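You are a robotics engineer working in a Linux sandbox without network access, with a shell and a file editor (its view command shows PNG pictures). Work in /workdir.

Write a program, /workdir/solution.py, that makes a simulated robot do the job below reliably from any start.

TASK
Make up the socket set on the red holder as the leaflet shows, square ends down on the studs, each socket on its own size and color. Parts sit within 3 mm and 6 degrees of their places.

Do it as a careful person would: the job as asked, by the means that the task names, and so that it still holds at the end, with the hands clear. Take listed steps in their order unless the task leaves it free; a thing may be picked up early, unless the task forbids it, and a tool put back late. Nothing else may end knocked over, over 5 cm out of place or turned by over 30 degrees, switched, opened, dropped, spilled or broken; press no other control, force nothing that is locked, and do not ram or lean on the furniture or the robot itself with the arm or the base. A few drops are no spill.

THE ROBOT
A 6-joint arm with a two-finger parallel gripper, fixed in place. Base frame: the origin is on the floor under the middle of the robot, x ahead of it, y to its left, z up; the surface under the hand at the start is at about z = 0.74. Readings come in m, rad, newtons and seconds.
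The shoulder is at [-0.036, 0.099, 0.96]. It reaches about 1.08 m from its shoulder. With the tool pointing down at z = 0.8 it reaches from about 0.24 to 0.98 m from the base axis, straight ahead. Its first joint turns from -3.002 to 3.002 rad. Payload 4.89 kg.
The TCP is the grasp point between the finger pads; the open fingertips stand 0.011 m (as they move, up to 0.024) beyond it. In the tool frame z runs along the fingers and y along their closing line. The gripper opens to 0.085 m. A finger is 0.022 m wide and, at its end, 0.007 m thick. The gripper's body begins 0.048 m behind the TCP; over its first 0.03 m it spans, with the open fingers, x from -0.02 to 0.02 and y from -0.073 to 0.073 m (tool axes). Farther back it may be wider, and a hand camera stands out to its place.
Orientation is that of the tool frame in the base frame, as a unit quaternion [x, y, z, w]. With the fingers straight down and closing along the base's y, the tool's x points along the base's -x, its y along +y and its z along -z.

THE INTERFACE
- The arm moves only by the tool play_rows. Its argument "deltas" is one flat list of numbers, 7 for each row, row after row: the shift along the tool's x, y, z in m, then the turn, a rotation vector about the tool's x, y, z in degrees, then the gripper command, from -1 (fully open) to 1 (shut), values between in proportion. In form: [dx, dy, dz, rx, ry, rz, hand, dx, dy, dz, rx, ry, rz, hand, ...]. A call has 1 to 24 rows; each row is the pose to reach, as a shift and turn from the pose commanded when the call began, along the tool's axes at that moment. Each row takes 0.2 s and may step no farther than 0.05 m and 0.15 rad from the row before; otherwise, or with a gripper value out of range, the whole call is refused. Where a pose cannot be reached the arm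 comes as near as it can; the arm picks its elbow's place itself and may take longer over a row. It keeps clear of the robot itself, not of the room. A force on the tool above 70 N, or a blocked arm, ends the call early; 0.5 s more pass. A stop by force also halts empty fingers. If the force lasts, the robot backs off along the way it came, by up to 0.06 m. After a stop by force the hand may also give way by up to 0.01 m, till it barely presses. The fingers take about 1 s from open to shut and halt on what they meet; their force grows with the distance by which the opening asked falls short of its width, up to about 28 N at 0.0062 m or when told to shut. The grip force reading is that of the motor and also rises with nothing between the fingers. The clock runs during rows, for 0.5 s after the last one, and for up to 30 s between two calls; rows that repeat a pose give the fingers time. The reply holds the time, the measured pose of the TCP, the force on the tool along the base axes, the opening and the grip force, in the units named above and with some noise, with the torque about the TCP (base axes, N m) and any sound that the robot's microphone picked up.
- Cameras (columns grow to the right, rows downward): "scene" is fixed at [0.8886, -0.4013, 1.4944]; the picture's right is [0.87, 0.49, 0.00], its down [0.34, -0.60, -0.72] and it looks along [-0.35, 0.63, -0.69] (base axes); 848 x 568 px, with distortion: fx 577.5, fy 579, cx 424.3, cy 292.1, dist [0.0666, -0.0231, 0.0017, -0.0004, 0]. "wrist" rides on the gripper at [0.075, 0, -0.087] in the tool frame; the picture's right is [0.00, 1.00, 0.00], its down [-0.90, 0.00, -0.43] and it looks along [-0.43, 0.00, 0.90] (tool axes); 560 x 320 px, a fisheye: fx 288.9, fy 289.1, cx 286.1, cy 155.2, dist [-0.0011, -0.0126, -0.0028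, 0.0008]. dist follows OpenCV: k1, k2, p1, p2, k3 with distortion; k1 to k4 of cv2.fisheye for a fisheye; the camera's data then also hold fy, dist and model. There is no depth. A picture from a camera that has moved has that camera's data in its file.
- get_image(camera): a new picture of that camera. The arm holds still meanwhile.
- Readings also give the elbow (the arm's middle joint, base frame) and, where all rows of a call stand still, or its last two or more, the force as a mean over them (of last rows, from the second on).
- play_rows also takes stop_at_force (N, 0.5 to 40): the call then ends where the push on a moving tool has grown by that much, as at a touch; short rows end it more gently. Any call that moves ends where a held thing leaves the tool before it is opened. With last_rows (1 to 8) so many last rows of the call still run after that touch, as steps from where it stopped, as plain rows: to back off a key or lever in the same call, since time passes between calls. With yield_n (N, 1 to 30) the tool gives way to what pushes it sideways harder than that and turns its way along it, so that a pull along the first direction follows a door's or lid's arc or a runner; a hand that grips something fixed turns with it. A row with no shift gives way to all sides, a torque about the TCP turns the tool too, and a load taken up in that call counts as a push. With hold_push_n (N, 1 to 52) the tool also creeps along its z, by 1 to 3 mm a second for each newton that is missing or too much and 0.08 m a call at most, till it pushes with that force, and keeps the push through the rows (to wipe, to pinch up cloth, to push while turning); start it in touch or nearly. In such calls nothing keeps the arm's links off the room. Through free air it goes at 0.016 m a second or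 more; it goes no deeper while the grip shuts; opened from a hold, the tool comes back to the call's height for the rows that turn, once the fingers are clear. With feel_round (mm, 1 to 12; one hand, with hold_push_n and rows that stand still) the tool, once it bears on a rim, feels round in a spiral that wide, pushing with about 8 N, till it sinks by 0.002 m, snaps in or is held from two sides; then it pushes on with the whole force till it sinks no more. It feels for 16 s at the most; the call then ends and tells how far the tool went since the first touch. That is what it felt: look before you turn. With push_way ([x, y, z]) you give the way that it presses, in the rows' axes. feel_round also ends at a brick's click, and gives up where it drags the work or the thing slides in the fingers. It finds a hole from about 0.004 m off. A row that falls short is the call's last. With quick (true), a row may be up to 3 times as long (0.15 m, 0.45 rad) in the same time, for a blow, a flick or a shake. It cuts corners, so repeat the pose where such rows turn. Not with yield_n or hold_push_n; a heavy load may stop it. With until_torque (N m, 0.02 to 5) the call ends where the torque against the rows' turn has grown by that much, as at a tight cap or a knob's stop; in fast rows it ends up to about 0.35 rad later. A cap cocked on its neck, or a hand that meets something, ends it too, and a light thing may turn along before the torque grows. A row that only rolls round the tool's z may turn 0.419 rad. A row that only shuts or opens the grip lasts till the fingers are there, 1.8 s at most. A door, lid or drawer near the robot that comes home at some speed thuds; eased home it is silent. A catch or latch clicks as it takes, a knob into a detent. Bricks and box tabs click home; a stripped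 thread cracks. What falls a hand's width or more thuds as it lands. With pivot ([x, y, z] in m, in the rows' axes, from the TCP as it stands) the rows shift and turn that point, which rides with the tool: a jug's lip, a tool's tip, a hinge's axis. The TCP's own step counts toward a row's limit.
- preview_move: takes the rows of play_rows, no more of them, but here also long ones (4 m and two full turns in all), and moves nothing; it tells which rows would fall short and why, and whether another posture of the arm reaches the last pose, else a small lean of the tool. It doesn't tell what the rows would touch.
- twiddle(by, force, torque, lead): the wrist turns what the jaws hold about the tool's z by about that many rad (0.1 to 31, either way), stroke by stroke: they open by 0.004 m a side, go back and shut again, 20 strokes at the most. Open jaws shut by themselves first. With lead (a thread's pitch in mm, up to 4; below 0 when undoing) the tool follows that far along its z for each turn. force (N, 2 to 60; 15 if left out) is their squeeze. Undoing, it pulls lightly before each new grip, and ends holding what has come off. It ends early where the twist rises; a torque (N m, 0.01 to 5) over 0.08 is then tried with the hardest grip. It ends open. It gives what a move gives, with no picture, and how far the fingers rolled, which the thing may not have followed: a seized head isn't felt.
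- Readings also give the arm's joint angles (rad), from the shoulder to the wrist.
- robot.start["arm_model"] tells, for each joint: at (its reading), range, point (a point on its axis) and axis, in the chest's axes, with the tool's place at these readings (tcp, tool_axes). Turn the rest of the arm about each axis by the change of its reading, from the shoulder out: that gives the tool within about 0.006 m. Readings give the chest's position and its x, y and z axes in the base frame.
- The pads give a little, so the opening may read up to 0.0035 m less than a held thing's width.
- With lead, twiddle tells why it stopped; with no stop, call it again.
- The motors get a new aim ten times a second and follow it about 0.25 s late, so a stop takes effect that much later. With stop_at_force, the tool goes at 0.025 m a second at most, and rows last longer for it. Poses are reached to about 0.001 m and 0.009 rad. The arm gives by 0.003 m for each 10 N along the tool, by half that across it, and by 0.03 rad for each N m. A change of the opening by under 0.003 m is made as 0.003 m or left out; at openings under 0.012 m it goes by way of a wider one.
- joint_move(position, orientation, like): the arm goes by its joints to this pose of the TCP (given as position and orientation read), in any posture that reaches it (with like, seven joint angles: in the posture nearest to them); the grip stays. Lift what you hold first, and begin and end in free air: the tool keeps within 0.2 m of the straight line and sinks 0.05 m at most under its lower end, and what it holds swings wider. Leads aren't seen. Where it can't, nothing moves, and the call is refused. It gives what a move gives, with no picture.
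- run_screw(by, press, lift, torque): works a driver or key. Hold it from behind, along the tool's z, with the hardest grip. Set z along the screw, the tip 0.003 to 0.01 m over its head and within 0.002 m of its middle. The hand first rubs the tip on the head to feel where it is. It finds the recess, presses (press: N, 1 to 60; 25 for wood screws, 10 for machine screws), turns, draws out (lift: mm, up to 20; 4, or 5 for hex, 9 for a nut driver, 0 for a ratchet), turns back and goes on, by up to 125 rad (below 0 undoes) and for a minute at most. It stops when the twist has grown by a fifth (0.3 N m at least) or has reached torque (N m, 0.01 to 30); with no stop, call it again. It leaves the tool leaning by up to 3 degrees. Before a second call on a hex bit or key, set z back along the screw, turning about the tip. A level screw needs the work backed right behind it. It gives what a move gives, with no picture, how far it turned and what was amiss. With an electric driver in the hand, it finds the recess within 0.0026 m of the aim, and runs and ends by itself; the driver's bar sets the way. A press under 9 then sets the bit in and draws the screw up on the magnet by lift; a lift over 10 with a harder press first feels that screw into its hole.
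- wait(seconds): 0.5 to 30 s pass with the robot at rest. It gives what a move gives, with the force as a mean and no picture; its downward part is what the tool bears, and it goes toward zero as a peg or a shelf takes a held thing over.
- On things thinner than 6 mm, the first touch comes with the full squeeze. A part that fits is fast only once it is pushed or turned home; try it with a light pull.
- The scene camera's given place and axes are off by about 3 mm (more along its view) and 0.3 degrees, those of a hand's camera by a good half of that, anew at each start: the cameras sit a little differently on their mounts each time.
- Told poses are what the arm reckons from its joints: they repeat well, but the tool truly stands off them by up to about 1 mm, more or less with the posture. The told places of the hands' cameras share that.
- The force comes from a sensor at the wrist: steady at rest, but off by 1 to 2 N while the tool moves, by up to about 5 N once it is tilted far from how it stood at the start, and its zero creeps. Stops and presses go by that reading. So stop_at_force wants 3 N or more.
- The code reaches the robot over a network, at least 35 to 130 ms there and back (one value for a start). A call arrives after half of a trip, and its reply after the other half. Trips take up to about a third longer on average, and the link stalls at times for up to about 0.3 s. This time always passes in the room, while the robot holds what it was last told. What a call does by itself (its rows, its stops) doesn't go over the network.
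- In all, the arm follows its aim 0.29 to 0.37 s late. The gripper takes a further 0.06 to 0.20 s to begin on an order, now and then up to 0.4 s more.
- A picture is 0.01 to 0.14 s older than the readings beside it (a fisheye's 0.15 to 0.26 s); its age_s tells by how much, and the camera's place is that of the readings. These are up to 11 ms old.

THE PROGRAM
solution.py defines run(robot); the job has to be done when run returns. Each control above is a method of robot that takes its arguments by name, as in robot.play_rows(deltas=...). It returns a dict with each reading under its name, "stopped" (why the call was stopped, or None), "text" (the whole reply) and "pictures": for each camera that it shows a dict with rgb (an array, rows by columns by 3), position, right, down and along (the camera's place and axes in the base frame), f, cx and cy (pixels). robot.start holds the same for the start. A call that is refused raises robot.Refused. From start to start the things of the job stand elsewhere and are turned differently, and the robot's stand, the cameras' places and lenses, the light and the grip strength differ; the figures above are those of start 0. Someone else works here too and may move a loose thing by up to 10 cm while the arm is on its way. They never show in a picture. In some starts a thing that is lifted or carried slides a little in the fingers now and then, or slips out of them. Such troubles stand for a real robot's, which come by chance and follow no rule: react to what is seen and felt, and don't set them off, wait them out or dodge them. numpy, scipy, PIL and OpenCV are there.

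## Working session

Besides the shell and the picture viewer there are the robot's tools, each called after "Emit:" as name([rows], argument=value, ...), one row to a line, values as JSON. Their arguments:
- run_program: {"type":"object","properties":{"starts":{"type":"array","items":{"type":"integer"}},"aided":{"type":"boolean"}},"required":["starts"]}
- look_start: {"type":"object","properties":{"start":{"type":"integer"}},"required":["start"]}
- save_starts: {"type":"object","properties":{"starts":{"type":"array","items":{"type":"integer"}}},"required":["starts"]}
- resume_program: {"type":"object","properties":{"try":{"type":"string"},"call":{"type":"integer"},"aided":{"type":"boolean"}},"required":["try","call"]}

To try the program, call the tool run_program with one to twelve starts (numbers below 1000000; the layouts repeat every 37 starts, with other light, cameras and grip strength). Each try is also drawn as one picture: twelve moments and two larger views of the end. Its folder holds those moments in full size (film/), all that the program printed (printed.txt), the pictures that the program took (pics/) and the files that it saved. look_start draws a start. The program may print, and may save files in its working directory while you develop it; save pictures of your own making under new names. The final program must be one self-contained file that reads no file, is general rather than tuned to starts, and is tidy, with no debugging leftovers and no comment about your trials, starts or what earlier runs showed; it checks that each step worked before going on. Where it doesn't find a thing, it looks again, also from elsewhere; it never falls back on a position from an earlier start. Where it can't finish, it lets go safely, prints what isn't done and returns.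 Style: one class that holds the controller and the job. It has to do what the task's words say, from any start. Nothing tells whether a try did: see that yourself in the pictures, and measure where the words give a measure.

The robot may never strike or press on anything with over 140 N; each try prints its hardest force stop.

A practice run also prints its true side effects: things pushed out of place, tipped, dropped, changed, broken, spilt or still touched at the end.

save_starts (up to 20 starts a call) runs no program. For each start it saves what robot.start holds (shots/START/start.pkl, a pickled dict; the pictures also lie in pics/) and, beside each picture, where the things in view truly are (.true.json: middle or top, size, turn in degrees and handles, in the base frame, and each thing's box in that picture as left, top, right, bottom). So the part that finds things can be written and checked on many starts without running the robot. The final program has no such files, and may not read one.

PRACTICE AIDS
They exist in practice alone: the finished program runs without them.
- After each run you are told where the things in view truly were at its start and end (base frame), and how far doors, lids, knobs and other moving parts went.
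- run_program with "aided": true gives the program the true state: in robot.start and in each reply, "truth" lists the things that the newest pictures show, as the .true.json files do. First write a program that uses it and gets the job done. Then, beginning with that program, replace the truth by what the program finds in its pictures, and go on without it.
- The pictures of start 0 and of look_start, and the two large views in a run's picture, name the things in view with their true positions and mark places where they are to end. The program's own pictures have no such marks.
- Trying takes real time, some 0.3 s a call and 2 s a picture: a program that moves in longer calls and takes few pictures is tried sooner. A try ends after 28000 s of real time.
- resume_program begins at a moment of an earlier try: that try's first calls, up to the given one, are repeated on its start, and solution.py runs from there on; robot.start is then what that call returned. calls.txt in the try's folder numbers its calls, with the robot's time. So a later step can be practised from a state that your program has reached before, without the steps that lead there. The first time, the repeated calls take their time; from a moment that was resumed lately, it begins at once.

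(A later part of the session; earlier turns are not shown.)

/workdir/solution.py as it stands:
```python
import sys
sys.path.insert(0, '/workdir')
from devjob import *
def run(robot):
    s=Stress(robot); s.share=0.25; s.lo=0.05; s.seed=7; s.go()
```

View /workdir/v/a.png

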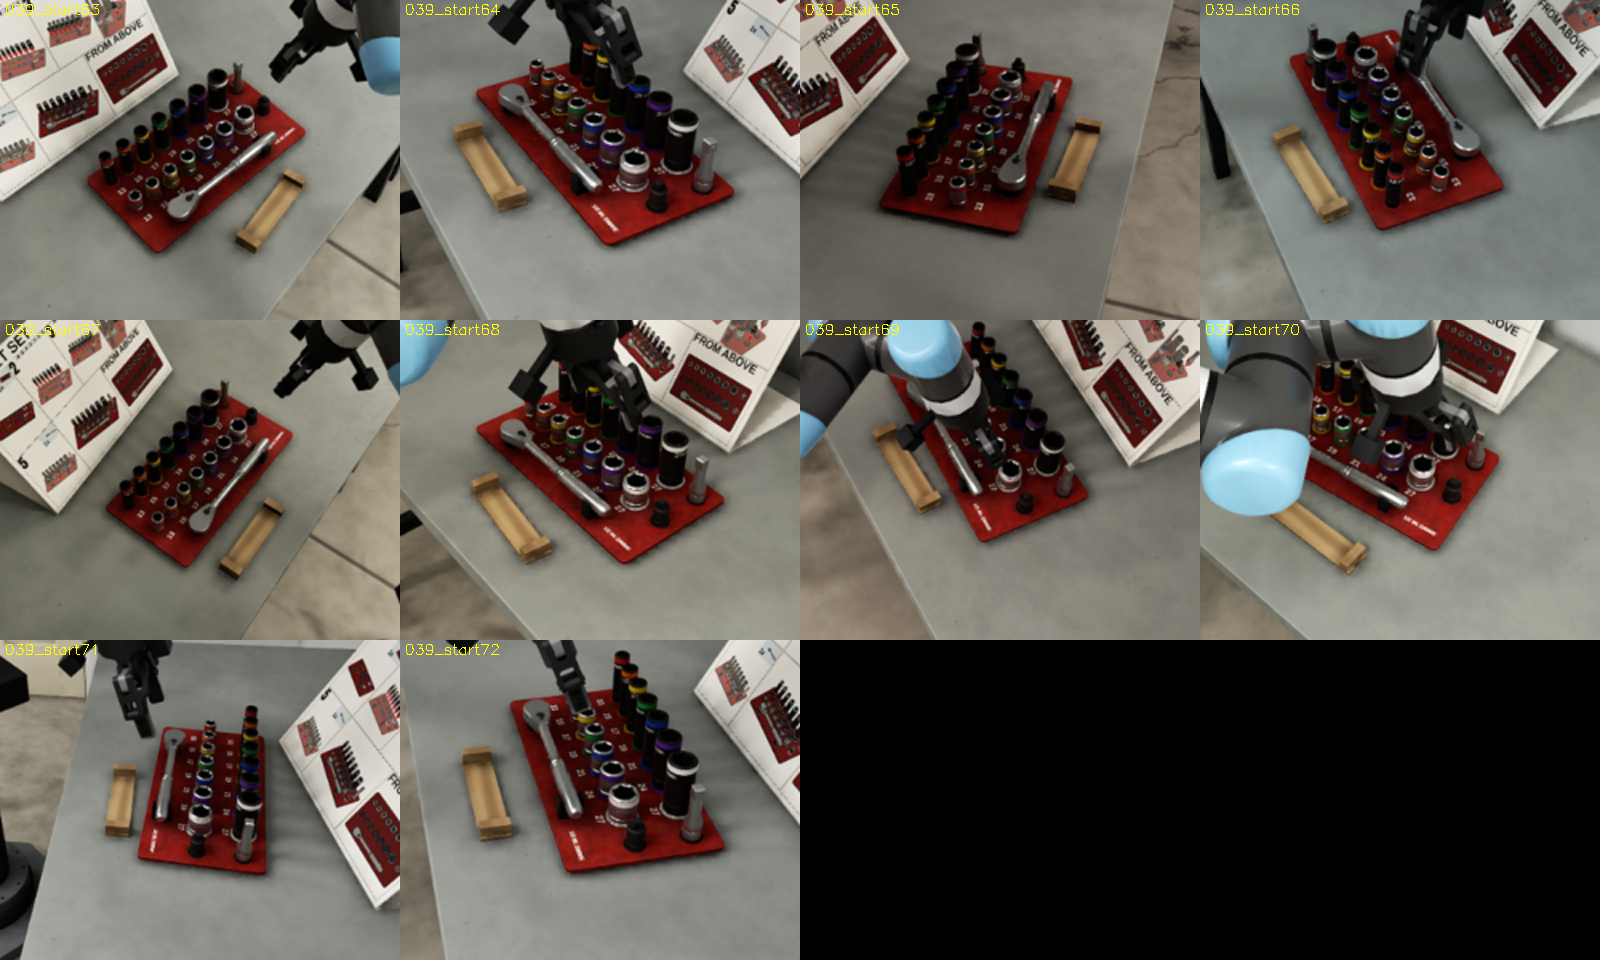

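```bash
cd /workdir && cp final_solution.py solution.py && sed -n 1,330p solution.py
```

```text
"""Makes up the socket set on the red holder, in the order that the leaflet gives.

Lengths are in metres and angles in radians. A tool pose is (x, y, z, yaw, tilt, roll): yaw is
the way the hand camera looks, tilt leans the fingers that way and roll slopes their closing line.
A part's pose is its foot (the middle of its square end) and its turn (its axes as matrix columns,
z away from the square end, x along a flat of the square and along the ratchet's handle).
"""
from types import SimpleNamespace as Record

import cv2
import numpy as np
from scipy.optimize import least_squares
from scipy.spatial.transform import Rotation

MM = 0.001
DEG = np.pi / 180
UP = np.array([0.0, 0.0, 1.0])
RISE = np.array([0.0, 0.0, 1.0, 0.0, 0.0, 0.0])

# The robot.
FULL_OPENING = 0.0852
CAMERA_AT = np.array([0.075, 0.0, -0.087])
CAMERA_LEAN = 25.4 * DEG
TABLE = 0.74
CARRY_HEIGHT = TABLE + 0.046
PICK_GAP, RELEASE_GAP = 5 * MM, 2.5 * MM
LEAST_ROOM, AMPLE_ROOM = 2 * MM, 13 * MM
STEEPEST = 62 * DEG
GIVE = 0.15 * MM  # sideways, for each newton

# Likenesses of a part: below GONE it is not there, UNSEEN tells nothing, above PRESENT it seems to be
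# there and above SURE there is no need to look elsewhere.
GONE, UNSEEN, PRESENT, SURE = 0.38, 0.45, 0.6, 0.72

# The contrast of the edges of the extension, which mirrors the table.
FAINT = 0.05

# The holder, in its own axes: x towards the large sizes, y towards the deep row, z from the table.
PLATE = np.array([185, 100, 10.5]) * MM
STUD_X = np.array([-152.0, -114.1, -74.8, -33.8, 9.4, 55.55, 105.55, 157.95]) * MM
DISC_RADII = np.array([13.7, 14.2, 15.2, 16.0, 17.2, 19.1, 21.2, 13.7]) * MM
DEEP_ROW, SHORT_ROW = 64 * MM, -8 * MM
SEAT, STUD_TOP = 12 * MM, 25.5 * MM
BOSS = np.array([-110, -72, 22.5]) * MM
CRADLE = np.array([88, -72, 39]) * MM
NUMERALS = np.array([(x, row + y * MM, PLATE[2]) for row in (DEEP_ROW, SHORT_ROW) for x, y in zip(
    np.array([-151.41, -113.75, -75.14, -33.39, 8.78, 55.6, 104.93]) * MM,
    (-29.15, -29.03, -28.58, -29.02, -29.3, -29.15, -28.64))])

# The sockets, from the smallest to the largest.
COLOURS = ("red", "orange", "yellow", "green", "blue", "purple", "white")
HUES = (2, 20, 47, 130, 228, 271, None)
RADII = np.array([11.2, 11.8, 12.6, 13.6, 14.8, 16.6, 18.6]) * MM
BORES = np.array([13, 15, 17, 19, 21, 24, 27]) * MM
BAND = np.array([10.5, 2.0]) * MM
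SQUARE = 12.7 * MM

# The ratchet in its own axes: the handle's sections (from, to, radius) and height, half the head's
# outline with its lower and upper face, the lever (x, z, radius), the point of balance, and the
# height of its foot while it lies on its rest.
HANDLE = np.array([(42, 120, 6.1), (134, 226, 9.2)]) * MM
HANDLE_HEIGHT = 24.6 * MM
HEAD = np.array([(-20.3, 0), (-18.8, 7.8), (-14.4, 14.4), (-7.8, 18.8), (0, 20.3), (5.6, 19.5), (14.6, 16.6),
                 (23.5, 13.7), (32.5, 10.8), (41.5, 7.9)]) * MM
HEAD_FACES = np.array([15.5, 31.75]) * MM
LEVER = np.array([22.5, 35.3, 5.6]) * MM
BALANCE, ACROSS_FLATS = 82 * MM, 14.1 * MM
ON_REST = 5.4 * MM

# The ratchet's rest: how far along the handle its middle is, its blocks (their place along it and
# their half sizes) and the hue of its wood.
REST_AT = 134 * MM
REST = np.array([(0, 82, 18, 5), (-73, 8, 18, 12), (74, 8, 18, 11)]) * MM
WOOD = 33

# The leaflet: its lean, and its dark red pictures as (left, right, bottom, top) on the board.
LEAFLET_LEAN = 30 * DEG
LEAFLET_SIZE = (0.43, 0.30)
LEAFLET_PANELS = np.array([(62, 200, 27, 103), (-75, 30, 38, 85), (-192, -118, 170, 197)]) * MM


def unit(vectors):
    return vectors / (np.linalg.norm(vectors, axis=-1, keepdims=True) + 1e-12)


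def wrap(angle, period=2 * np.pi):
    return (angle + period / 2) % period - period / 2


def heading(angle):
    """Level unit vectors for angles about the upright."""
    return np.stack([np.cos(angle), np.sin(angle), np.zeros(np.shape(angle))], -1)


def bearing_of(vectors):
    return np.arctan2(vectors[..., 1], vectors[..., 0])


def spun(angle):
    """The matrices of turns about the upright."""
    return np.stack([heading(angle), heading(angle + np.pi / 2), UP + 0 * heading(angle)], -1)


def turned(rotation_vectors):
    return Rotation.from_rotvec(rotation_vectors).as_matrix()


def least_turn(start, goal):
    """The matrix of the smallest turn that takes one direction to another."""
    normal = np.cross(start, goal)
    return turned(unit(normal) * np.arctan2(np.linalg.norm(normal), start @ goal))


def to_world(frame, points):
    """Points given in a frame (x, y, z, yaw), in base axes."""
    return np.asarray(points) @ spun(frame[3]).T + frame[:3]


def tool_axes(angles):
    """The tool's axes as matrix columns, for one (yaw, tilt, roll) or many."""
    yaw, tilt, roll = np.moveaxis(np.asarray(angles, float), -1, 0)
    ahead, left = heading(yaw), heading(yaw + np.pi / 2)
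    side = left * np.cos(roll)[..., None] + UP * np.sin(roll)[..., None]
    up, cos, sin = np.cross(ahead, side), np.cos(tilt)[..., None], np.sin(tilt)[..., None]
    return np.stack([-ahead * cos - up * sin, side, ahead * sin - up * cos], -1)


def tool_angles(axes):
    return np.array([bearing_of(axes[:, 1]) - np.pi / 2, np.arctan2(-axes[2, 0], -axes[2, 2]),
                     np.arcsin(np.clip(axes[2, 1], -1, 1))])


def way_out(poses):
    """The change of pose that draws open fingers up and off what is between them, for each metre."""
    poses = np.asarray(poses)
    up = np.cross(heading(poses[..., 3]), tool_axes(poses[..., 3:])[..., 1])
    return np.concatenate([up, 0 * up], -1)


def lattice(xs, ys, z=0.0):
    """Points on a level grid, rows along y and columns along x."""
    x, y = np.meshgrid(xs, ys)
    return np.stack([x, y, np.full(x.shape, z)], -1)


def patch_of(frame, half_length, half_width, step):
    """Evenly spaced points on a level rectangle round a frame."""
    return to_world(frame, lattice(span(half_length, step), span(half_width, step)).reshape(-1, 3))


def span(half, step):
    """Evenly spaced values from -half to half, zero among them."""
    count = int(round(half / step))
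    return np.arange(-count, count + 1) * step


def project(view, points):
    """The pixels at which a view shows points."""
    local = (np.asarray(points) - view.position) @ view.axes.T
    x, y, z, k = local[..., 0], local[..., 1], local[..., 2], view.dist
    if view.fisheye:
        off = np.hypot(x, y) + 1e-12
        angle = np.minimum(np.arctan2(off, z), 1.4)
        a2 = angle * angle
        scale = angle * (1 + a2 * (k[0] + a2 * (k[1] + a2 * (k[2] + a2 * k[3])))) / off
        u, v = x * scale, y * scale
    else:
        x, y = x / np.maximum(z, 1e-3), y / np.maximum(z, 1e-3)
        r2 = np.minimum(x * x + y * y, 1.5)
        scale = 1 + r2 * (k[0] + r2 * (k[1] + r2 * k[4]))
        u = x * scale + 2 * k[2] * np.clip(x * y, -1, 1) + k[3] * (r2 + 2 * np.minimum(x * x, 1))
        v = y * scale + 2 * k[3] * np.clip(x * y, -1, 1) + k[2] * (r2 + 2 * np.minimum(y * y, 1))
    return np.stack([view.focal[0] * u + view.centre[0], view.focal[1] * v + view.centre[1]], -1)


def sample(image, pixels):
    """An image's values at pixels, zero beyond its border."""
    flat = np.asarray(pixels, np.float32).reshape(-1, 2)
    padded = np.zeros((-(-len(flat) // 1024) * 1024, 2), np.float32)
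    padded[:len(flat)] = flat
    values = cv2.remap(image, padded.reshape(-1, 1024, 2), None, cv2.INTER_LINEAR)
    return values.reshape((-1,) + image.shape[2:])[:len(flat)].reshape(pixels.shape[:-1] + image.shape[2:])


def hull_of(pixels):
    return cv2.convexHull(np.round(pixels).astype(np.int32))


def correlation(a, b, weight):
    """The weighted correlation of a and b along their last axis."""
    total = weight.sum(-1, keepdims=True) + 1e-9
    a = a - (a * weight).sum(-1, keepdims=True) / total
    b = b - (b * weight).sum(-1, keepdims=True) / total
    return (a * b * weight).sum(-1) / np.sqrt((a * a * weight).sum(-1) * (b * b * weight).sum(-1) + 1e-9)


def brightest(colours):
    return np.maximum(np.maximum(colours[..., 0], colours[..., 1]), colours[..., 2])


def fingertip(opening):
    """How far the fingertips stand beyond the TCP."""
    return np.sqrt(0.0575 ** 2 - (opening / 2 - 0.0057) ** 2) - 0.033


def finger_links(opening):
    """The links of both fingers, each as (half its width, its outline in the tool's y and z)."""
    y, z = opening / 2 / MM, fingertip(opening) / MM
    links = [(11, [(y, z - 37.5), (y, z), (y + 7.5, z), (y + 7.5, z - 37.5)]),
             (11, [(y + 7.5, z - 10), (y + 14, z - 14), (y + 14, z - 37.5)]),
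             (13.5, [(y + 14, z - 32), (y + 31.5, z - 46), (y + 31.5, z - 57), (y + 1, z - 46)]),
             (13.5, [(y + 31.5, z - 52), (68, -68), (66, -92), (y + 17, z - 52)]),
             (20, [(y + 12, z - 39), (y + 1, z - 41), (7, -78), (21, -82)])]
    return [(half * MM, np.array(outline) * MM * (side, 1)) for half, outline in links for side in (-1, 1)]


def hand_balls(opening):
    """Points on the fingers and balls round the rest of the hand, as (x, y, z, radius) in tool axes."""
    balls = [(0, 0, -0.108, 0.041), (0, 0, -0.15, 0.046), (0.085, 0, -0.1, 0.026), (0.055, 0, -0.125, 0.02),
             (-0.047, 0, -0.09, 0.024), (-0.047, 0, -0.117, 0.024)]
    for half, outline in finger_links(opening):
        for start, end in zip(outline[:-1], outline[1:]):
            steps = np.linspace(0, 1, 2 + int(np.linalg.norm(end - start) / 0.009))
            balls += [(x, *(start + (end - start) * s), 0) for s in steps for x in np.linspace(-half, half, 4)]
    return np.array(balls)


def new_part(name, kind, size, profile, hold, seat):
    """A part: its round sections (bottom, top, radius), where it is held and where it belongs.

    hold is (the height of the grip's middle, how far the fingertips pass it, the width there).
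    """
    profile = np.array(profile) * MM
    height = profile[-1, 1]
    part = Record(name=name, kind=kind, size=size, black=kind in ("deep", "adapter"), profile=profile,
                  radius=profile[:, 2].max(), height=height, length=height, middle=UP * height / 2,
                  grip_height=hold[0] * MM, grip_depth=hold[1] * MM, width=hold[2] * MM, seat=np.array(seat),
                  foot=None, turn=np.eye(3), seated=False, last_place=None, searches=0, misses=0, set_down=False,
                  score=1.0, ruled_out=[], whole=True)
    if kind == "ratchet":
        part.length = HANDLE[-1, 1] - HEAD[0, 0]
        part.middle = np.array([HANDLE[-1, 1] - part.length / 2, 0, HANDLE_HEIGHT])
    return part


def make_parts():
    """The set's parts, step by step of the leaflet."""
    def sockets(kind, height, hold, row):
        return [new_part(f"{COLOURS[size]} {kind} socket", kind, size, [(0, height, radius)],
                         (*hold, 2 * radius), (STUD_X[size], row, SEAT)) for size, radius in enumerate(RADII / MM)]

    return [sockets("deep", 78, (58, 18), DEEP_ROW), sockets("short", 38, (27, 11), SHORT_ROW)[::-1],
            [new_part("adapter", "adapter", None, [(0, 25, 11.5), (25, 38, 6)], (16, 8, 23),
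                      (STUD_X[7], SHORT_ROW, SEAT)),
             new_part("extension", "extension", None, [(0, 22, 11.7), (22, 31, 9.3), (31, 62, 7.25), (62, 75, 7.5)],
                      (50, 13, 14), (STUD_X[7], DEEP_ROW, SEAT))],
            [new_part("ratchet", "ratchet", None, [(0, 15.5, 7), (15.5, 34, 20.3)], (HANDLE_HEIGHT / MM, 14, 16),
                      (*BOSS[:2], PLATE[2]))]]


def imagined(part, foot, turn, **changes):
    """A copy of a part in another pose."""
    return Record(**{**vars(part), "foot": foot, "turn": turn, **changes})


def middle_of(part):
    return part.foot + part.turn @ part.middle


def apart(part, other):
    return np.linalg.norm(middle_of(part) - middle_of(other))


def is_near(part, other):
    return apart(part, other) < 0.02


def is_upright(part):
    return part.turn[2, 2] > np.cos(4 * DEG)


def is_lying(part):
    return part.kind == "ratchet" or abs(part.turn[2, 2]) < 0.97


def spine_of(part):
    """The way a part's length runs."""
    return part.turn[:, 0 if part.kind == "ratchet" else 2]


def roll_of(ratchet):
    return np.arctan2(*ratchet.turn[2, 1:])


def poses_along(part, middles, ways, roll=0.0):
    """The feet and turns of a part whose length runs some ways through some middles."""
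    left = heading(bearing_of(ways) + np.pi / 2)
    left = left * np.cos(roll) + np.cross(ways, left) * np.sin(roll)
    up = np.cross(ways, left)
    turns = np.stack([ways, left, up] if part.kind == "ratchet" else [-up, left, ways], -1)
    return middles - turns @ part.middle, turns


def rods(part):
    """A part's solid as cylinders (middle, axis, half length, radius) in base axes."""
    along, axis = part.turn[:, 0], part.turn[:, 2]
    solid = [(part.foot + axis * (low + high) / 2, axis, (high - low) / 2, radius)
             for low, high, radius in part.profile]
    if part.kind == "ratchet":
        sections = (0.015, HANDLE[0, 0], 0.012), (HANDLE[0, 0], HANDLE[1, 0], 0.008), HANDLE[1]
        solid += [(part.foot + axis * HANDLE_HEIGHT + along * (near + far) / 2, along, (far - near) / 2, radius)
                  for near, far, radius in sections]
    return solid


def skin_of(part):
    """Points all over a part's surface."""
    return np.vstack([rod_corners((middle, axis, reach, radius)) for middle, axis, half, radius in rods(part)
                      for reach in np.arange(half, 0, -0.008)])


def heights_of(part):
    """The heights of a part's lowest and highest point."""
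    heights = skin_of(part)[:, 2]
    return heights.min(), heights.max()


def settled(part, floor):
    """A copy of a lying part whose two halves both rest on a level floor."""
    middle = middle_of(part)
```

Emit:
run_program(starts=[36,100,101,102,103,104,105,106,107,108,109,110], aided=false)

```text
start 36: the program ran to its end; ended at 1082 s after 408 calls; force stops 0; side effects: none; picture: runs/040_start36/film.png
truly, at the start (base frame, m): socket holder middle [0.694, 0.251, 0.759], turned -45.0 degrees; red banded socket middle [0.573, 0.52, 0.759], turned -10.0 degrees; red banded deep socket middle [0.967, 0.076, 0.779], turned -5.0 degrees; orange banded socket middle [0.775, 0.01, 0.759], turned 41.0 degrees; orange banded deep socket middle [0.9, 0.074, 0.779], turned 95.0 degrees; yellow banded socket middle [0.376, 0.412, 0.759], turned 163.0 degrees; yellow banded deep socket middle [0.727, -0.045, 0.779], turned -144.0 degrees; green banded socket middle [0.299, 0.291, 0.759], turned -147.0 degrees; green banded deep socket middle [0.449, 0.333, 0.779], turned -107.0 degrees; blue banded socket middle [0.947, 0.162, 0.759], turned -140.0 degrees; blue banded deep socket middle [0.482, 0.179, 0.779], turned 95.0 degrees; purple banded socket middle [0.841, -0.128, 0.759], turned 3.0 degrees; purple banded deep socket middle [0.299, 0.461, 0.779], turned -55.0 degrees; white banded socket middle [1.004, -0.03, 0.759], turned 150.0 degrees; white banded deep socket middle [0.378, 0.281, 0.779], turned -168.0 degrees; square drive adapter middle [0.25, 0.366, 0.759], turned 80.0 degrees
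truly, at the end (base frame, m): socket holder middle [0.694, 0.251, 0.759], turned -45.0 degrees; red banded socket middle [0.581, 0.353, 0.771], turned -42.0 degrees; red banded deep socket middle [0.632, 0.404, 0.791], turned -42.0 degrees; orange banded socket middle [0.608, 0.326, 0.771], turned -42.0 degrees; orange banded deep socket middle [0.658, 0.377, 0.791], turned 47.0 degrees; yellow banded socket middle [0.635, 0.299, 0.771], turned 138.0 degrees; yellow banded deep socket middle [0.686, 0.35, 0.791], turned -132.0 degrees; green banded socket middle [0.664, 0.27, 0.771], turned 138.0 degrees; green banded deep socket middle [0.715, 0.321, 0.791], turned -132.0 degrees; blue banded socket middle [0.695, 0.239, 0.771], turned 138.0 degrees; blue banded deep socket middle [0.746, 0.29, 0.791], turned 48.0 degrees; purple banded socket middle [0.728, 0.207, 0.771], turned 48.0 degrees; purple banded deep socket middle [0.779, 0.258, 0.791], turned -132.0 degrees; white banded socket middle [0.763, 0.171, 0.771], turned 138.0 degrees; white banded deep socket middle [0.814, 0.222, 0.791], turned 138.0 degrees; square drive adapter middle [0.8, 0.134, 0.771], turned 48.0 degrees
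The socket set is made up.

start 100: the program ran to its end; ended at 1169 s after 439 calls; force stops 0; side effects: none; picture: runs/040_start100/film.png
truly, at the start (base frame, m): socket holder middle [0.723, 0.343, 0.759], turned -54.0 degrees; red banded socket middle [0.483, 0.484, 0.759], turned 18.0 degrees; red banded deep socket middle [0.687, 0.112, 0.779], turned 178.0 degrees; orange banded socket middle [0.975, 0.174, 0.759], turned -24.0 degrees; orange banded deep socket middle [0.901, -0.031, 0.779], turned 156.0 degrees; yellow banded socket middle [0.612, 0.625, 0.759], turned -169.0 degrees; yellow banded deep socket middle [0.628, 0.097, 0.779], turned -57.0 degrees; green banded socket middle [0.283, 0.52, 0.759], turned 107.0 degrees; green banded deep socket middle [0.51, 0.586, 0.779], turned 90.0 degrees; blue banded socket middle [0.867, 0.122, 0.759], turned -72.0 degrees; blue banded deep socket middle [0.453, 0.559, 0.779], turned -122.0 degrees; purple banded socket middle [0.966, 0.24, 0.759], turned -100.0 degrees; purple banded deep socket middle [0.564, 0.552, 0.779], turned -70.0 degrees; white banded socket middle [0.96, 0.091, 0.759], turned -71.0 degrees; white banded deep socket middle [0.409, 0.506, 0.779], turned 169.0 degrees; square drive adapter middle [0.454, 0.42, 0.759], turned 63.0 degrees
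truly, at the end (base frame, m): socket holder middle [0.723, 0.343, 0.759], turned -54.0 degrees; red banded socket middle [0.628, 0.461, 0.771], turned -51.0 degrees; red banded deep socket middle [0.686, 0.503, 0.791], turned -141.0 degrees; orange banded socket middle [0.65, 0.431, 0.771], turned -51.0 degrees; orange banded deep socket middle [0.708, 0.473, 0.791], turned 128.0 degrees; yellow banded socket middle [0.673, 0.399, 0.771], turned -141.0 degrees; yellow banded deep socket middle [0.731, 0.441, 0.791], turned -52.0 degrees; green banded socket middle [0.697, 0.365, 0.771], turned 129.0 degrees; green banded deep socket middle [0.755, 0.408, 0.791], turned 39.0 degrees; blue banded socket middle [0.722, 0.33, 0.771], turned -51.0 degrees; blue banded deep socket middle [0.78, 0.373, 0.791], turned -52.0 degrees; purple banded socket middle [0.749, 0.293, 0.771], turned -141.0 degrees; purple banded deep socket middle [0.807, 0.335, 0.791], turned -51.0 degrees; white banded socket middle [0.778, 0.252, 0.771], turned -51.0 degrees; white banded deep socket middle [0.837, 0.294, 0.791], turned 128.0 degrees; square drive adapter middle [0.809, 0.21, 0.771], turned 39.0 degrees
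The socket set is made up.

start 101: the program ran to its end; ended at 1308 s after 505 calls; force stops 0; side effects: none; picture: runs/040_start101/film.png
truly, at the start (base frame, m): socket holder middle [0.76, 0.211, 0.759], turned -42.0 degrees; red banded socket middle [0.42, 0.259, 0.759], turned 61.0 degrees; red banded deep socket middle [0.734, -0.056, 0.779], turned -173.0 degrees; orange banded socket middle [0.926, -0.036, 0.759], turned -10.0 degrees; orange banded deep socket middle [0.908, 0.012, 0.779], turned 31.0 degrees; yellow banded socket middle [0.56, 0.36, 0.759], turned 143.0 degrees; yellow banded deep socket middle [1.104, 0.03, 0.779], turned 36.0 degrees; green banded socket middle [0.517, 0.248, 0.759], turned 51.0 degrees; green banded deep socket middle [0.477, 0.427, 0.779], turned -9.0 degrees; blue banded socket middle [0.837, -0.141, 0.759], turned 88.0 degrees; blue banded deep socket middle [0.312, 0.371, 0.779], turned -62.0 degrees; purple banded socket middle [0.969, 0.051, 0.759], turned -160.0 degrees; purple banded deep socket middle [0.849, 0.325, 0.779], turned 133.0 degrees; white banded socket middle [0.634, 0.013, 0.759], turned -102.0 degrees; white banded deep socket middle [0.505, 0.546, 0.779], turned -142.0 degrees; square drive adapter middle [0.577, 0.071, 0.759], turned 34.0 degrees
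truly, at the end (base frame, m): socket holder middle [0.76, 0.211, 0.759], turned -42.0 degrees; red banded socket middle [0.641, 0.307, 0.771], turned 141.0 degrees; red banded deep socket middle [0.689, 0.36, 0.791], turned -129.0 degrees; orange banded socket middle [0.67, 0.281, 0.771], turned -39.0 degrees; orange banded deep socket middle [0.718, 0.335, 0.791], turned -39.0 degrees; yellow banded socket middle [0.699, 0.255, 0.771], turned 141.0 degrees; yellow banded deep socket middle [0.747, 0.309, 0.791], turned 51.0 degrees; green banded socket middle [0.73, 0.228, 0.771], turned 51.0 degrees; green banded deep socket middle [0.777, 0.282, 0.791], turned 51.0 degrees; blue banded socket middle [0.762, 0.199, 0.771], turned 51.0 degrees; blue banded deep socket middle [0.81, 0.253, 0.791], turned -39.0 degrees; purple banded socket middle [0.796, 0.168, 0.771], turned 141.0 degrees; purple banded deep socket middle [0.844, 0.222, 0.791], turned 139.0 degrees; white banded socket middle [0.834, 0.135, 0.771], turned -129.0 degrees; white banded deep socket middle [0.882, 0.189, 0.791], turned -129.0 degrees; square drive adapter middle [0.873, 0.1, 0.771], turned -39.0 degrees
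Starting afresh: the blue deep socket slipped out of the fingers.
Starting afresh: the green short socket slipped out of the fingers.
The socket set is made up.

start 102: the program ran to its end; ended at 1075 s after 434 calls; force stops 0; side effects: none; picture: runs/040_start102/film.png
truly, at the start (base frame, m): socket holder middle [0.737, 0.127, 0.759], turned -44.0 degrees; red banded socket middle [0.47, 0.309, 0.759], turned -67.0 degrees; red banded deep socket middle [0.755, -0.161, 0.779], turned 91.0 degrees; orange banded socket middle [0.582, -0.014, 0.759], turned 59.0 degrees; orange banded deep socket middle [1.023, -0.027, 0.779], turned 72.0 degrees; yellow banded socket middle [0.554, 0.503, 0.759], turned -164.0 degrees; yellow banded deep socket middle [0.773, -0.099, 0.779], turned 61.0 degrees; green banded socket middle [0.699, 0.515, 0.759], turned 49.0 degrees; green banded deep socket middle [0.437, 0.214, 0.779], turned -94.0 degrees; blue banded socket middle [1.075, 0.12, 0.759], turned 60.0 degrees; blue banded deep socket middle [0.49, 0.256, 0.779], turned 118.0 degrees; purple banded socket middle [0.85, -0.092, 0.759], turned 132.0 degrees; purple banded deep socket middle [0.66, 0.379, 0.779], turned -115.0 degrees; white banded socket middle [0.924, -0.06, 0.759], turned -115.0 degrees; white banded deep socket middle [0.435, 0.419, 0.779], turned -39.0 degrees; square drive adapter middle [0.407, 0.315, 0.759], turned 74.0 degrees
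truly, at the end (base frame, m): socket holder middle [0.738, 0.127, 0.759], turned -44.0 degrees; red banded socket middle [0.623, 0.228, 0.771], turned -41.0 degrees; red banded deep socket middle [0.673, 0.279, 0.791], turned 48.0 degrees; orange banded socket middle [0.65, 0.201, 0.771], turned 139.0 degrees; orange banded deep socket middle [0.7, 0.253, 0.791], turned -134.0 degrees; yellow banded socket middle [0.678, 0.174, 0.771], turned -132.0 degrees; yellow banded deep socket middle [0.728, 0.226, 0.791], turned 139.0 degrees; green banded socket middle [0.708, 0.145, 0.771], turned 48.0 degrees; green banded deep socket middle [0.758, 0.197, 0.791], turned -41.0 degrees; blue banded socket middle [0.739, 0.115, 0.771], turned 48.0 degrees; blue banded deep socket middle [0.789, 0.167, 0.791], turned 139.0 degrees; purple banded socket middle [0.772, 0.083, 0.771], turned 139.0 degrees; purple banded deep socket middle [0.822, 0.135, 0.791], turned -42.0 degrees; white banded socket middle [0.808, 0.048, 0.771], turned -41.0 degrees; white banded deep socket middle [0.858, 0.1, 0.791], turned -41.0 degrees; square drive adapter middle [0.845, 0.012, 0.771], turned 49.0 degrees
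The socket set is made up.

start 103: the program ran to its end; ended at 2122 s after 779 calls; force stops 0; side effects: none; picture: runs/040_start103/film.png
truly, at the start (base frame, m): socket holder middle [0.679, 0.407, 0.759], turned 133.0 degrees; red banded socket middle [0.374, 0.632, 0.759], turned -131.0 degrees; red banded deep socket middle [0.854, 0.056, 0.779], turned -75.0 degrees; orange banded socket middle [0.904, 0.424, 0.759], turned 102.0 degrees; orange banded deep socket middle [0.812, 0.191, 0.779], turned -158.0 degrees; yellow banded socket middle [0.469, 0.56, 0.759], turned 112.0 degrees; yellow banded deep socket middle [0.661, 0.13, 0.779], turned -33.0 degrees; green banded socket middle [0.387, 0.553, 0.759], turned 28.0 degrees; green banded deep socket middle [0.436, 0.5, 0.779], turned -162.0 degrees; blue banded socket middle [0.975, 0.137, 0.759], turned 46.0 degrees; blue banded deep socket middle [0.686, 0.634, 0.779], turned -145.0 degrees; purple banded socket middle [0.89, 0.275, 0.759], turned -167.0 degrees; purple banded deep socket middle [0.582, 0.64, 0.779], turned -15.0 degrees; white banded socket middle [0.997, 0.268, 0.759], turned 28.0 degrees; white banded deep socket middle [0.447, 0.412, 0.779], turned 30.0 degrees; square drive adapter middle [0.331, 0.455, 0.759], turned 96.0 degrees
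truly, at the end (base frame, m): socket holder middle [0.679, 0.407, 0.759], turned 133.0 degrees; red banded socket middle [0.789, 0.302, 0.771], turned -135.0 degrees; red banded deep socket middle [0.737, 0.253, 0.791], turned -44.0 degrees; orange banded socket middle [0.763, 0.33, 0.771], turned 46.0 degrees; orange banded deep socket middle [0.711, 0.28, 0.791], turned -134.0 degrees; yellow banded socket middle [0.736, 0.358, 0.771], turned 136.0 degrees; yellow banded deep socket middle [0.684, 0.309, 0.791], turned 46.0 degrees; green banded socket middle [0.708, 0.388, 0.771], turned 46.0 degrees; green banded deep socket middle [0.656, 0.339, 0.791], turned -134.0 degrees; blue banded socket middle [0.679, 0.42, 0.771], turned -44.0 degrees; blue banded deep socket middle [0.626, 0.37, 0.791], turned -134.0 degrees; purple banded socket middle [0.647, 0.453, 0.771], turned 136.0 degrees; purple banded deep socket middle [0.595, 0.404, 0.791], turned 46.0 degrees; white banded socket middle [0.613, 0.49, 0.771], turned -44.0 degrees; white banded deep socket middle [0.56, 0.44, 0.791], turned 46.0 degrees; square drive adapter middle [0.577, 0.528, 0.771], turned 136.0 degrees
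Starting afresh: the white short socket slipped out of the fingers.
Starting afresh: the purple short socket slipped out of the fingers.
Starting afresh: there is no room to grip the purple short socket.
Starting afresh: the purple short socket is no longer where it was.
The socket set is made up.

start 104: the program ran to its end; ended at 1145 s after 448 calls; force stops 0; side effects: none; picture: runs/040_start104/film.png
truly, at the start (base frame, m): socket holder middle [0.45, 0.425, 0.759], turned -46.0 degrees; red banded socket middle [0.108, 0.686, 0.759], turned -146.0 degrees; red banded deep socket middle [0.631, 0.183, 0.779], turned -105.0 degrees; orange banded socket middle [0.8, 0.259, 0.759], turned 18.0 degrees; orange banded deep socket middle [0.808, 0.411, 0.779], turned -169.0 degrees; yellow banded socket middle [0.205, 0.541, 0.759], turned 172.0 degrees; yellow banded deep socket middle [0.752, 0.368, 0.779], turned 92.0 degrees; green banded socket middle [0.284, 0.687, 0.759], turned -20.0 degrees; green banded deep socket middle [0.237, 0.719, 0.779], turned -146.0 degrees; blue banded socket middle [0.71, 0.227, 0.759], turned 84.0 degrees; blue banded deep socket middle [0.226, 0.627, 0.779], turned 89.0 degrees; purple banded socket middle [0.667, 0.066, 0.759], turned 25.0 degrees; purple banded deep socket middle [0.117, 0.614, 0.779], turned -168.0 degrees; white banded socket middle [0.653, 0.268, 0.759], turned 33.0 degrees; white banded deep socket middle [0.256, 0.798, 0.779], turned -20.0 degrees; square drive adapter middle [0.262, 0.307, 0.759], turned -50.0 degrees
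truly, at the end (base frame, m): socket holder middle [0.45, 0.425, 0.759], turned -46.0 degrees; red banded socket middle [0.339, 0.529, 0.771], turned -133.0 degrees; red banded deep socket middle [0.391, 0.579, 0.791], turned -133.0 degrees; orange banded socket middle [0.365, 0.502, 0.771], turned 47.0 degrees; orange banded deep socket middle [0.417, 0.552, 0.791], turned -133.0 degrees; yellow banded socket middle [0.393, 0.474, 0.771], turned 137.0 degrees; yellow banded deep socket middle [0.444, 0.523, 0.791], turned 137.0 degrees; green banded socket middle [0.421, 0.444, 0.771], turned -43.0 degrees; green banded deep socket middle [0.473, 0.494, 0.791], turned 137.0 degrees; blue banded socket middle [0.451, 0.413, 0.771], turned 137.0 degrees; blue banded deep socket middle [0.503, 0.463, 0.791], turned 47.0 degrees; purple banded socket middle [0.483, 0.38, 0.771], turned 47.0 degrees; purple banded deep socket middle [0.535, 0.429, 0.791], turned 137.0 degrees; white banded socket middle [0.518, 0.343, 0.771], turned -43.0 degrees; white banded deep socket middle [0.57, 0.393, 0.791], turned -43.0 degrees; square drive adapter middle [0.554, 0.306, 0.771], turned -133.0 degrees
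Starting afresh: the fingers shut to 0.0 mm on the red short socket.
Starting afresh: the red short socket is no longer where it was.
The socket set is made up.

start 105: the program ran to its end; ended at 1226 s after 480 calls; force stops 0; side effects: none; picture: runs/040_start105/film.png
truly, at the start (base frame, m): socket holder middle [0.627, 0.345, 0.759], turned -46.0 degrees; red banded socket middle [0.363, 0.483, 0.759], turned -158.0 degrees; red banded deep socket middle [0.896, 0.167, 0.779], turned 110.0 degrees; orange banded socket middle [0.881, 0.024, 0.759], turned 54.0 degrees; orange banded deep socket middle [0.985, 0.166, 0.779], turned 156.0 degrees; yellow banded socket middle [0.379, 0.363, 0.759], turned -79.0 degrees; yellow banded deep socket middle [0.805, 0.066, 0.779], turned 131.0 degrees; green banded socket middle [0.418, 0.496, 0.759], turned 55.0 degrees; green banded deep socket middle [0.479, 0.649, 0.779], turned 134.0 degrees; blue banded socket middle [0.74, 0.439, 0.759], turned 73.0 degrees; blue banded deep socket middle [0.253, 0.472, 0.779], turned 11.0 degrees; purple banded socket middle [0.754, 0.123, 0.759], turned -44.0 degrees; purple banded deep socket middle [0.322, 0.383, 0.779], turned -152.0 degrees; white banded socket middle [0.823, 0.193, 0.759], turned 143.0 degrees; white banded deep socket middle [0.543, 0.611, 0.779], turned 148.0 degrees; square drive adapter middle [0.313, 0.503, 0.759], turned 115.0 degrees
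truly, at the end (base frame, m): socket holder middle [0.627, 0.345, 0.759], turned -46.0 degrees; red banded socket middle [0.515, 0.449, 0.771], turned -133.0 degrees; red banded deep socket middle [0.567, 0.499, 0.791], turned 137.0 degrees; orange banded socket middle [0.542, 0.422, 0.771], turned 47.0 degrees; orange banded deep socket middle [0.593, 0.472, 0.791], turned -133.0 degrees; yellow banded socket middle [0.569, 0.393, 0.771], turned -43.0 degrees; yellow banded deep socket middle [0.621, 0.444, 0.791], turned 137.0 degrees; green banded socket middle [0.598, 0.364, 0.771], turned 137.0 degrees; green banded deep socket middle [0.649, 0.414, 0.791], turned 137.0 degrees; blue banded socket middle [0.628, 0.333, 0.771], turned 47.0 degrees; blue banded deep socket middle [0.68, 0.383, 0.791], turned -43.0 degrees; purple banded socket middle [0.66, 0.3, 0.771], turned -43.0 degrees; purple banded deep socket middle [0.712, 0.35, 0.791], turned 137.0 degrees; white banded socket middle [0.695, 0.264, 0.771], turned 47.0 degrees; white banded deep socket middle [0.747, 0.315, 0.791], turned -134.0 degrees; square drive adapter middle [0.732, 0.227, 0.771], turned 137.0 degrees
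Starting afresh: the red deep socket slipped out of the fingers.
Starting afresh: the green short socket slipped out of the fingers.
The socket set is made up.

start 106: the program ran to its end; ended at 1062 s after 427 calls; force stops 0; side effects: none; picture: runs/040_start106/film.png
truly, at the start (base frame, m): socket holder middle [0.739, 0.213, 0.759], turned -47.0 degrees; red banded socket middle [0.357, 0.319, 0.759], turned 16.0 degrees; red banded deep socket middle [0.942, -0.096, 0.779], turned -148.0 degrees; orange banded socket middle [0.656, 0.003, 0.759], turned -125.0 degrees; orange banded deep socket middle [0.929, 0.071, 0.779], turned 112.0 degrees; yellow banded socket middle [0.768, 0.395, 0.759], turned 38.0 degrees; yellow banded deep socket middle [0.772, -0.086, 0.779], turned 19.0 degrees; green banded socket middle [0.516, 0.332, 0.759], turned -56.0 degrees; green banded deep socket middle [0.378, 0.484, 0.779], turned 139.0 degrees; blue banded socket middle [0.621, 0.037, 0.759], turned -133.0 degrees; blue banded deep socket middle [0.421, 0.303, 0.779], turned -167.0 degrees; purple banded socket middle [1.047, 0.192, 0.759], turned 37.0 degrees; purple banded deep socket middle [0.285, 0.445, 0.779], turned -149.0 degrees; white banded socket middle [0.883, -0.027, 0.759], turned -94.0 degrees; white banded deep socket middle [0.511, 0.504, 0.779], turned 80.0 degrees; square drive adapter middle [0.402, 0.358, 0.759], turned -125.0 degrees
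truly, at the end (base frame, m): socket holder middle [0.739, 0.213, 0.759], turned -47.0 degrees; red banded socket middle [0.63, 0.319, 0.771], turned -45.0 degrees; red banded deep socket middle [0.683, 0.368, 0.791], turned -135.0 degrees; orange banded socket middle [0.656, 0.291, 0.771], turned -45.0 degrees; orange banded deep socket middle [0.709, 0.34, 0.791], turned 135.0 degrees; yellow banded socket middle [0.682, 0.262, 0.771], turned -45.0 degrees; yellow banded deep socket middle [0.735, 0.311, 0.791], turned 45.0 degrees; green banded socket middle [0.71, 0.232, 0.771], turned -135.0 degrees; green banded deep socket middle [0.763, 0.281, 0.791], turned 135.0 degrees; blue banded socket middle [0.739, 0.2, 0.771], turned -135.0 degrees; blue banded deep socket middle [0.792, 0.249, 0.791], turned -135.0 degrees; purple banded socket middle [0.771, 0.166, 0.771], turned 45.0 degrees; purple banded deep socket middle [0.824, 0.215, 0.791], turned 135.0 degrees; white banded socket middle [0.804, 0.129, 0.771], turned -135.0 degrees; white banded deep socket middle [0.857, 0.178, 0.791], turned 135.0 degrees; square drive adapter middle [0.84, 0.091, 0.771], turned -135.0 degrees
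The socket set is made up.

start 107: the program ran to its end; ended at 1292 s after 493 calls; force stops 0; side effects: none; picture: runs/040_start107/film.png
truly, at the start (base frame, m): socket holder middle [0.721, 0.288, 0.759], turned -38.0 degrees; red banded socket middle [0.374, 0.526, 0.759], turned 8.0 degrees; red banded deep socket middle [0.934, -0.101, 0.779], turned 116.0 degrees; orange banded socket middle [0.976, 0.058, 0.759], turned 88.0 degrees; orange banded deep socket middle [0.698, 0.016, 0.779], turned -139.0 degrees; yellow banded socket middle [0.273, 0.439, 0.759], turned -180.0 degrees; yellow banded deep socket middle [0.845, -0.06, 0.779], turned -149.0 degrees; green banded socket middle [0.419, 0.277, 0.759], turned -43.0 degrees; green banded deep socket middle [0.409, 0.583, 0.779], turned 31.0 degrees; blue banded socket middle [0.951, 0.182, 0.759], turned -141.0 degrees; blue banded deep socket middle [0.458, 0.507, 0.779], turned 137.0 degrees; purple banded socket middle [0.86, 0.064, 0.759], turned -46.0 degrees; purple banded deep socket middle [0.584, 0.501, 0.779], turned 70.0 degrees; white banded socket middle [1.034, 0.263, 0.759], turned 128.0 degrees; white banded deep socket middle [0.535, 0.617, 0.779], turned -178.0 degrees; square drive adapter middle [0.517, 0.455, 0.759], turned -76.0 degrees
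truly, at the end (base frame, m): socket holder middle [0.721, 0.288, 0.759], turned -38.0 degrees; red banded socket middle [0.596, 0.374, 0.771], turned 55.0 degrees; red banded deep socket middle [0.64, 0.431, 0.791], turned 145.0 degrees; orange banded socket middle [0.626, 0.351, 0.771], turned 145.0 degrees; orange banded deep socket middle [0.67, 0.408, 0.791], turned -37.0 degrees; yellow banded socket middle [0.657, 0.327, 0.771], turned 145.0 degrees; yellow banded deep socket middle [0.701, 0.384, 0.791], turned -125.0 degrees; green banded socket middle [0.689, 0.302, 0.771], turned -35.0 degrees; green banded deep socket middle [0.733, 0.359, 0.791], turned -35.0 degrees; blue banded socket middle [0.723, 0.276, 0.771], turned 142.0 degrees; blue banded deep socket middle [0.767, 0.333, 0.791], turned 55.0 degrees; purple banded socket middle [0.76, 0.248, 0.771], turned -35.0 degrees; purple banded deep socket middle [0.804, 0.305, 0.791], turned 144.0 degrees; white banded socket middle [0.8, 0.217, 0.771], turned 55.0 degrees; white banded deep socket middle [0.844, 0.274, 0.791], turned 145.0 degrees; square drive adapter middle [0.841, 0.185, 0.771], turned -125.0 degrees
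Starting afresh: the orange deep socket slipped out of the fingers.
Starting afresh: the blue deep socket slipped out of the fingers.
The socket set is made up.

start 108: the program ran to its end; ended at 1100 s after 435 calls; force stops 0; side effects: none; picture: runs/040_start108/film.png
truly, at the start (base frame, m): socket holder middle [0.633, 0.199, 0.759], turned -49.0 degrees; red banded socket middle [0.421, 0.11, 0.759], turned 135.0 degrees; red banded deep socket middle [0.775, -0.136, 0.779], turned 99.0 degrees; orange banded socket middle [0.992, -0.131, 0.759], turned -103.0 degrees; orange banded deep socket middle [0.735, -0.177, 0.779], turned 28.0 degrees; yellow banded socket middle [0.277, 0.251, 0.759], turned 149.0 degrees; yellow banded deep socket middle [0.925, 0.007, 0.779], turned 177.0 degrees; green banded socket middle [0.226, 0.354, 0.759], turned 53.0 degrees; green banded deep socket middle [0.404, 0.297, 0.779], turned 107.0 degrees; blue banded socket middle [0.937, 0.102, 0.759], turned 35.0 degrees; blue banded deep socket middle [0.373, 0.209, 0.779], turned 64.0 degrees; purple banded socket middle [0.854, 0.081, 0.759], turned 151.0 degrees; purple banded deep socket middle [0.394, 0.37, 0.779], turned -104.0 degrees; white banded socket middle [0.877, -0.093, 0.759], turned -165.0 degrees; white banded deep socket middle [0.342, 0.316, 0.779], turned 38.0 degrees; square drive adapter middle [0.505, 0.468, 0.759], turned 173.0 degrees
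truly, at the end (base frame, m): socket holder middle [0.633, 0.199, 0.759], turned -49.0 degrees; red banded socket middle [0.528, 0.309, 0.771], turned -137.0 degrees; red banded deep socket middle [0.582, 0.356, 0.791], turned 133.0 degrees; orange banded socket middle [0.552, 0.28, 0.771], turned -137.0 degrees; orange banded deep socket middle [0.607, 0.327, 0.791], turned 43.0 degrees; yellow banded socket middle [0.578, 0.251, 0.771], turned 43.0 degrees; yellow banded deep socket middle [0.633, 0.297, 0.791], turned 133.0 degrees; green banded socket middle [0.605, 0.219, 0.771], turned -47.0 degrees; green banded deep socket middle [0.659, 0.266, 0.791], turned 43.0 degrees; blue banded socket middle [0.633, 0.187, 0.771], turned 43.0 degrees; blue banded deep socket middle [0.687, 0.234, 0.791], turned 133.0 degrees; purple banded socket middle [0.663, 0.152, 0.771], turned 133.0 degrees; purple banded deep socket middle [0.717, 0.198, 0.791], turned -137.0 degrees; white banded socket middle [0.695, 0.114, 0.771], turned -137.0 degrees; white banded deep socket middle [0.75, 0.16, 0.791], turned 43.0 degrees; square drive adapter middle [0.73, 0.074, 0.771], turned 133.0 degrees
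The socket set is made up.

start 109: the program ran to its end; ended at 1100 s after 416 calls; force stops 0; side effects: none; picture: runs/040_start109/film.png
truly, at the start (base frame, m): socket holder middle [0.725, 0.315, 0.759], turned -45.0 degrees; red banded socket middle [0.899, 0.354, 0.759], turned -175.0 degrees; red banded deep socket middle [0.703, 0.045, 0.779], turned 86.0 degrees; orange banded socket middle [1.021, 0.209, 0.759], turned 5.0 degrees; orange banded deep socket middle [0.848, 0.024, 0.779], turned 154.0 degrees; yellow banded socket middle [0.741, 0.489, 0.759], turned 165.0 degrees; yellow banded deep socket middle [1.0, 0.132, 0.779], turned -87.0 degrees; green banded socket middle [0.483, 0.466, 0.759], turned -57.0 degrees; green banded deep socket middle [0.49, 0.234, 0.779], turned 160.0 degrees; blue banded socket middle [0.941, 0.215, 0.759], turned -8.0 degrees; blue banded deep socket middle [0.729, 0.62, 0.779], turned 75.0 degrees; purple banded socket middle [1.041, 0.052, 0.759], turned -89.0 degrees; purple banded deep socket middle [0.467, 0.362, 0.779], turned 143.0 degrees; white banded socket middle [0.947, 0.092, 0.759], turned 153.0 degrees; white banded deep socket middle [0.479, 0.576, 0.779], turned -171.0 degrees; square drive adapter middle [0.634, 0.73, 0.759], turned 76.0 degrees
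truly, at the end (base frame, m): socket holder middle [0.725, 0.315, 0.759], turned -45.0 degrees; red banded socket middle [0.612, 0.416, 0.771], turned 138.0 degrees; red banded deep socket middle [0.663, 0.467, 0.791], turned 48.0 degrees; orange banded socket middle [0.638, 0.39, 0.771], turned -42.0 degrees; orange banded deep socket middle [0.689, 0.441, 0.791], turned 138.0 degrees; yellow banded socket middle [0.666, 0.362, 0.771], turned -133.0 degrees; yellow banded deep socket middle [0.717, 0.413, 0.791], turned 48.0 degrees; green banded socket middle [0.695, 0.333, 0.771], turned -42.0 degrees; green banded deep socket middle [0.746, 0.384, 0.791], turned -133.0 degrees; blue banded socket middle [0.726, 0.302, 0.771], turned -42.0 degrees; blue banded deep socket middle [0.777, 0.353, 0.791], turned 48.0 degrees; purple banded socket middle [0.758, 0.27, 0.771], turned -132.0 degrees; purple banded deep socket middle [0.809, 0.321, 0.791], turned 138.0 degrees; white banded socket middle [0.794, 0.234, 0.771], turned 138.0 degrees; white banded deep socket middle [0.845, 0.285, 0.791], turned -132.0 degrees; square drive adapter middle [0.831, 0.197, 0.771], turned 138.0 degrees
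The socket set is made up.

start 110: the program ran to its end; ended at 1000 s after 399 calls; force stops 0; side effects: none; picture: runs/040_start110/film.png
truly, at the start (base frame, m): socket holder middle [0.694, 0.251, 0.759], turned -45.0 degrees; red banded socket middle [0.573, 0.52, 0.759], turned -10.0 degrees; red banded deep socket middle [0.967, 0.076, 0.779], turned -5.0 degrees; orange banded socket middle [0.775, 0.01, 0.759], turned 41.0 degrees; orange banded deep socket middle [0.9, 0.074, 0.779], turned 95.0 degrees; yellow banded socket middle [0.376, 0.412, 0.759], turned 163.0 degrees; yellow banded deep socket middle [0.727, -0.045, 0.779], turned -144.0 degrees; green banded socket middle [0.299, 0.291, 0.759], turned -147.0 degrees; green banded deep socket middle [0.449, 0.333, 0.779], turned -107.0 degrees; blue banded socket middle [0.947, 0.162, 0.759], turned -140.0 degrees; blue banded deep socket middle [0.482, 0.179, 0.779], turned 95.0 degrees; purple banded socket middle [0.841, -0.128, 0.759], turned 3.0 degrees; purple banded deep socket middle [0.299, 0.461, 0.779], turned -55.0 degrees; white banded socket middle [1.004, -0.03, 0.759], turned 150.0 degrees; white banded deep socket middle [0.378, 0.281, 0.779], turned -168.0 degrees; square drive adapter middle [0.25, 0.366, 0.759], turned 80.0 degrees
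truly, at the end (base frame, m): socket holder middle [0.694, 0.251, 0.759], turned -45.0 degrees; red banded socket middle [0.581, 0.353, 0.771], turned -42.0 degrees; red banded deep socket middle [0.632, 0.404, 0.791], turned -42.0 degrees; orange banded socket middle [0.607, 0.326, 0.771], turned 138.0 degrees; orange banded deep socket middle [0.658, 0.377, 0.791], turned 48.0 degrees; yellow banded socket middle [0.635, 0.299, 0.771], turned 138.0 degrees; yellow banded deep socket middle [0.686, 0.35, 0.791], turned -132.0 degrees; green banded socket middle [0.664, 0.27, 0.771], turned -132.0 degrees; green banded deep socket middle [0.715, 0.321, 0.791], turned -42.0 degrees; blue banded socket middle [0.695, 0.239, 0.771], turned -132.0 degrees; blue banded deep socket middle [0.746, 0.29, 0.791], turned 48.0 degrees; purple banded socket middle [0.728, 0.207, 0.771], turned -42.0 degrees; purple banded deep socket middle [0.778, 0.258, 0.791], turned -132.0 degrees; white banded socket middle [0.763, 0.171, 0.771], turned -132.0 degrees; white banded deep socket middle [0.814, 0.222, 0.791], turned -132.0 degrees; square drive adapter middle [0.8, 0.134, 0.771], turned 138.0 degrees
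The socket set is made up.
```

```bash
cd /workdir && cat t_end.py && python t_end.py 040_ && ls runs/040_start36 runs/040_start36/film && cp solution.py fallback3.py
```

```text
"last film frames of runs, side by side"
import sys,glob,cv2,numpy as np
ims=[]
for d in sorted(sum([glob.glob(f'/workdir/runs/{a}*') for a in sys.argv[1:]],[])):
    f=sorted(glob.glob(d+'/film/*.png'))[-1]; im=cv2.imread(f)
    r=(im[...,2].astype(int)-im[...,:2].max(-1)>45).astype(np.uint8); r=cv2.morphologyEx(r,cv2.MORPH_CLOSE,np.ones((9,9)))
    n,l,st,c=cv2.connectedComponentsWithStats(r); k=1+st[1:,4].argmax(); x,y=c[k].astype(int)
    im=cv2.copyMakeBorder(im,150,150,150,150,cv2.BORDER_CONSTANT)[y+150-105:y+150+95,x+150-125:x+150+125]
    im=cv2.resize(im,None,fx=1.6,fy=1.6,interpolation=cv2.INTER_CUBIC); cv2.putText(im,d.split('/')[-1],(4,14),0,0.5,(0,255,255),1); ims.append(im)
while len(ims)%4: ims.append(ims[0]*0)
cv2.imwrite('/workdir/v/a.png',np.vstack([np.hstack(ims[i:i+4]) for i in range(0,len(ims),4)]))
runs/040_start36:
calls.txt
film
film.png
pics
printed.txt
solution.py

runs/040_start36/film:
00_0s.png
01_42s.png
02_109s.png
03_166s.png
04_211s.png
05_267s.png
06_337s.png
07_417s.png
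08_519s.png
09_716s.png
10_888s.png
11_1082s.png
```

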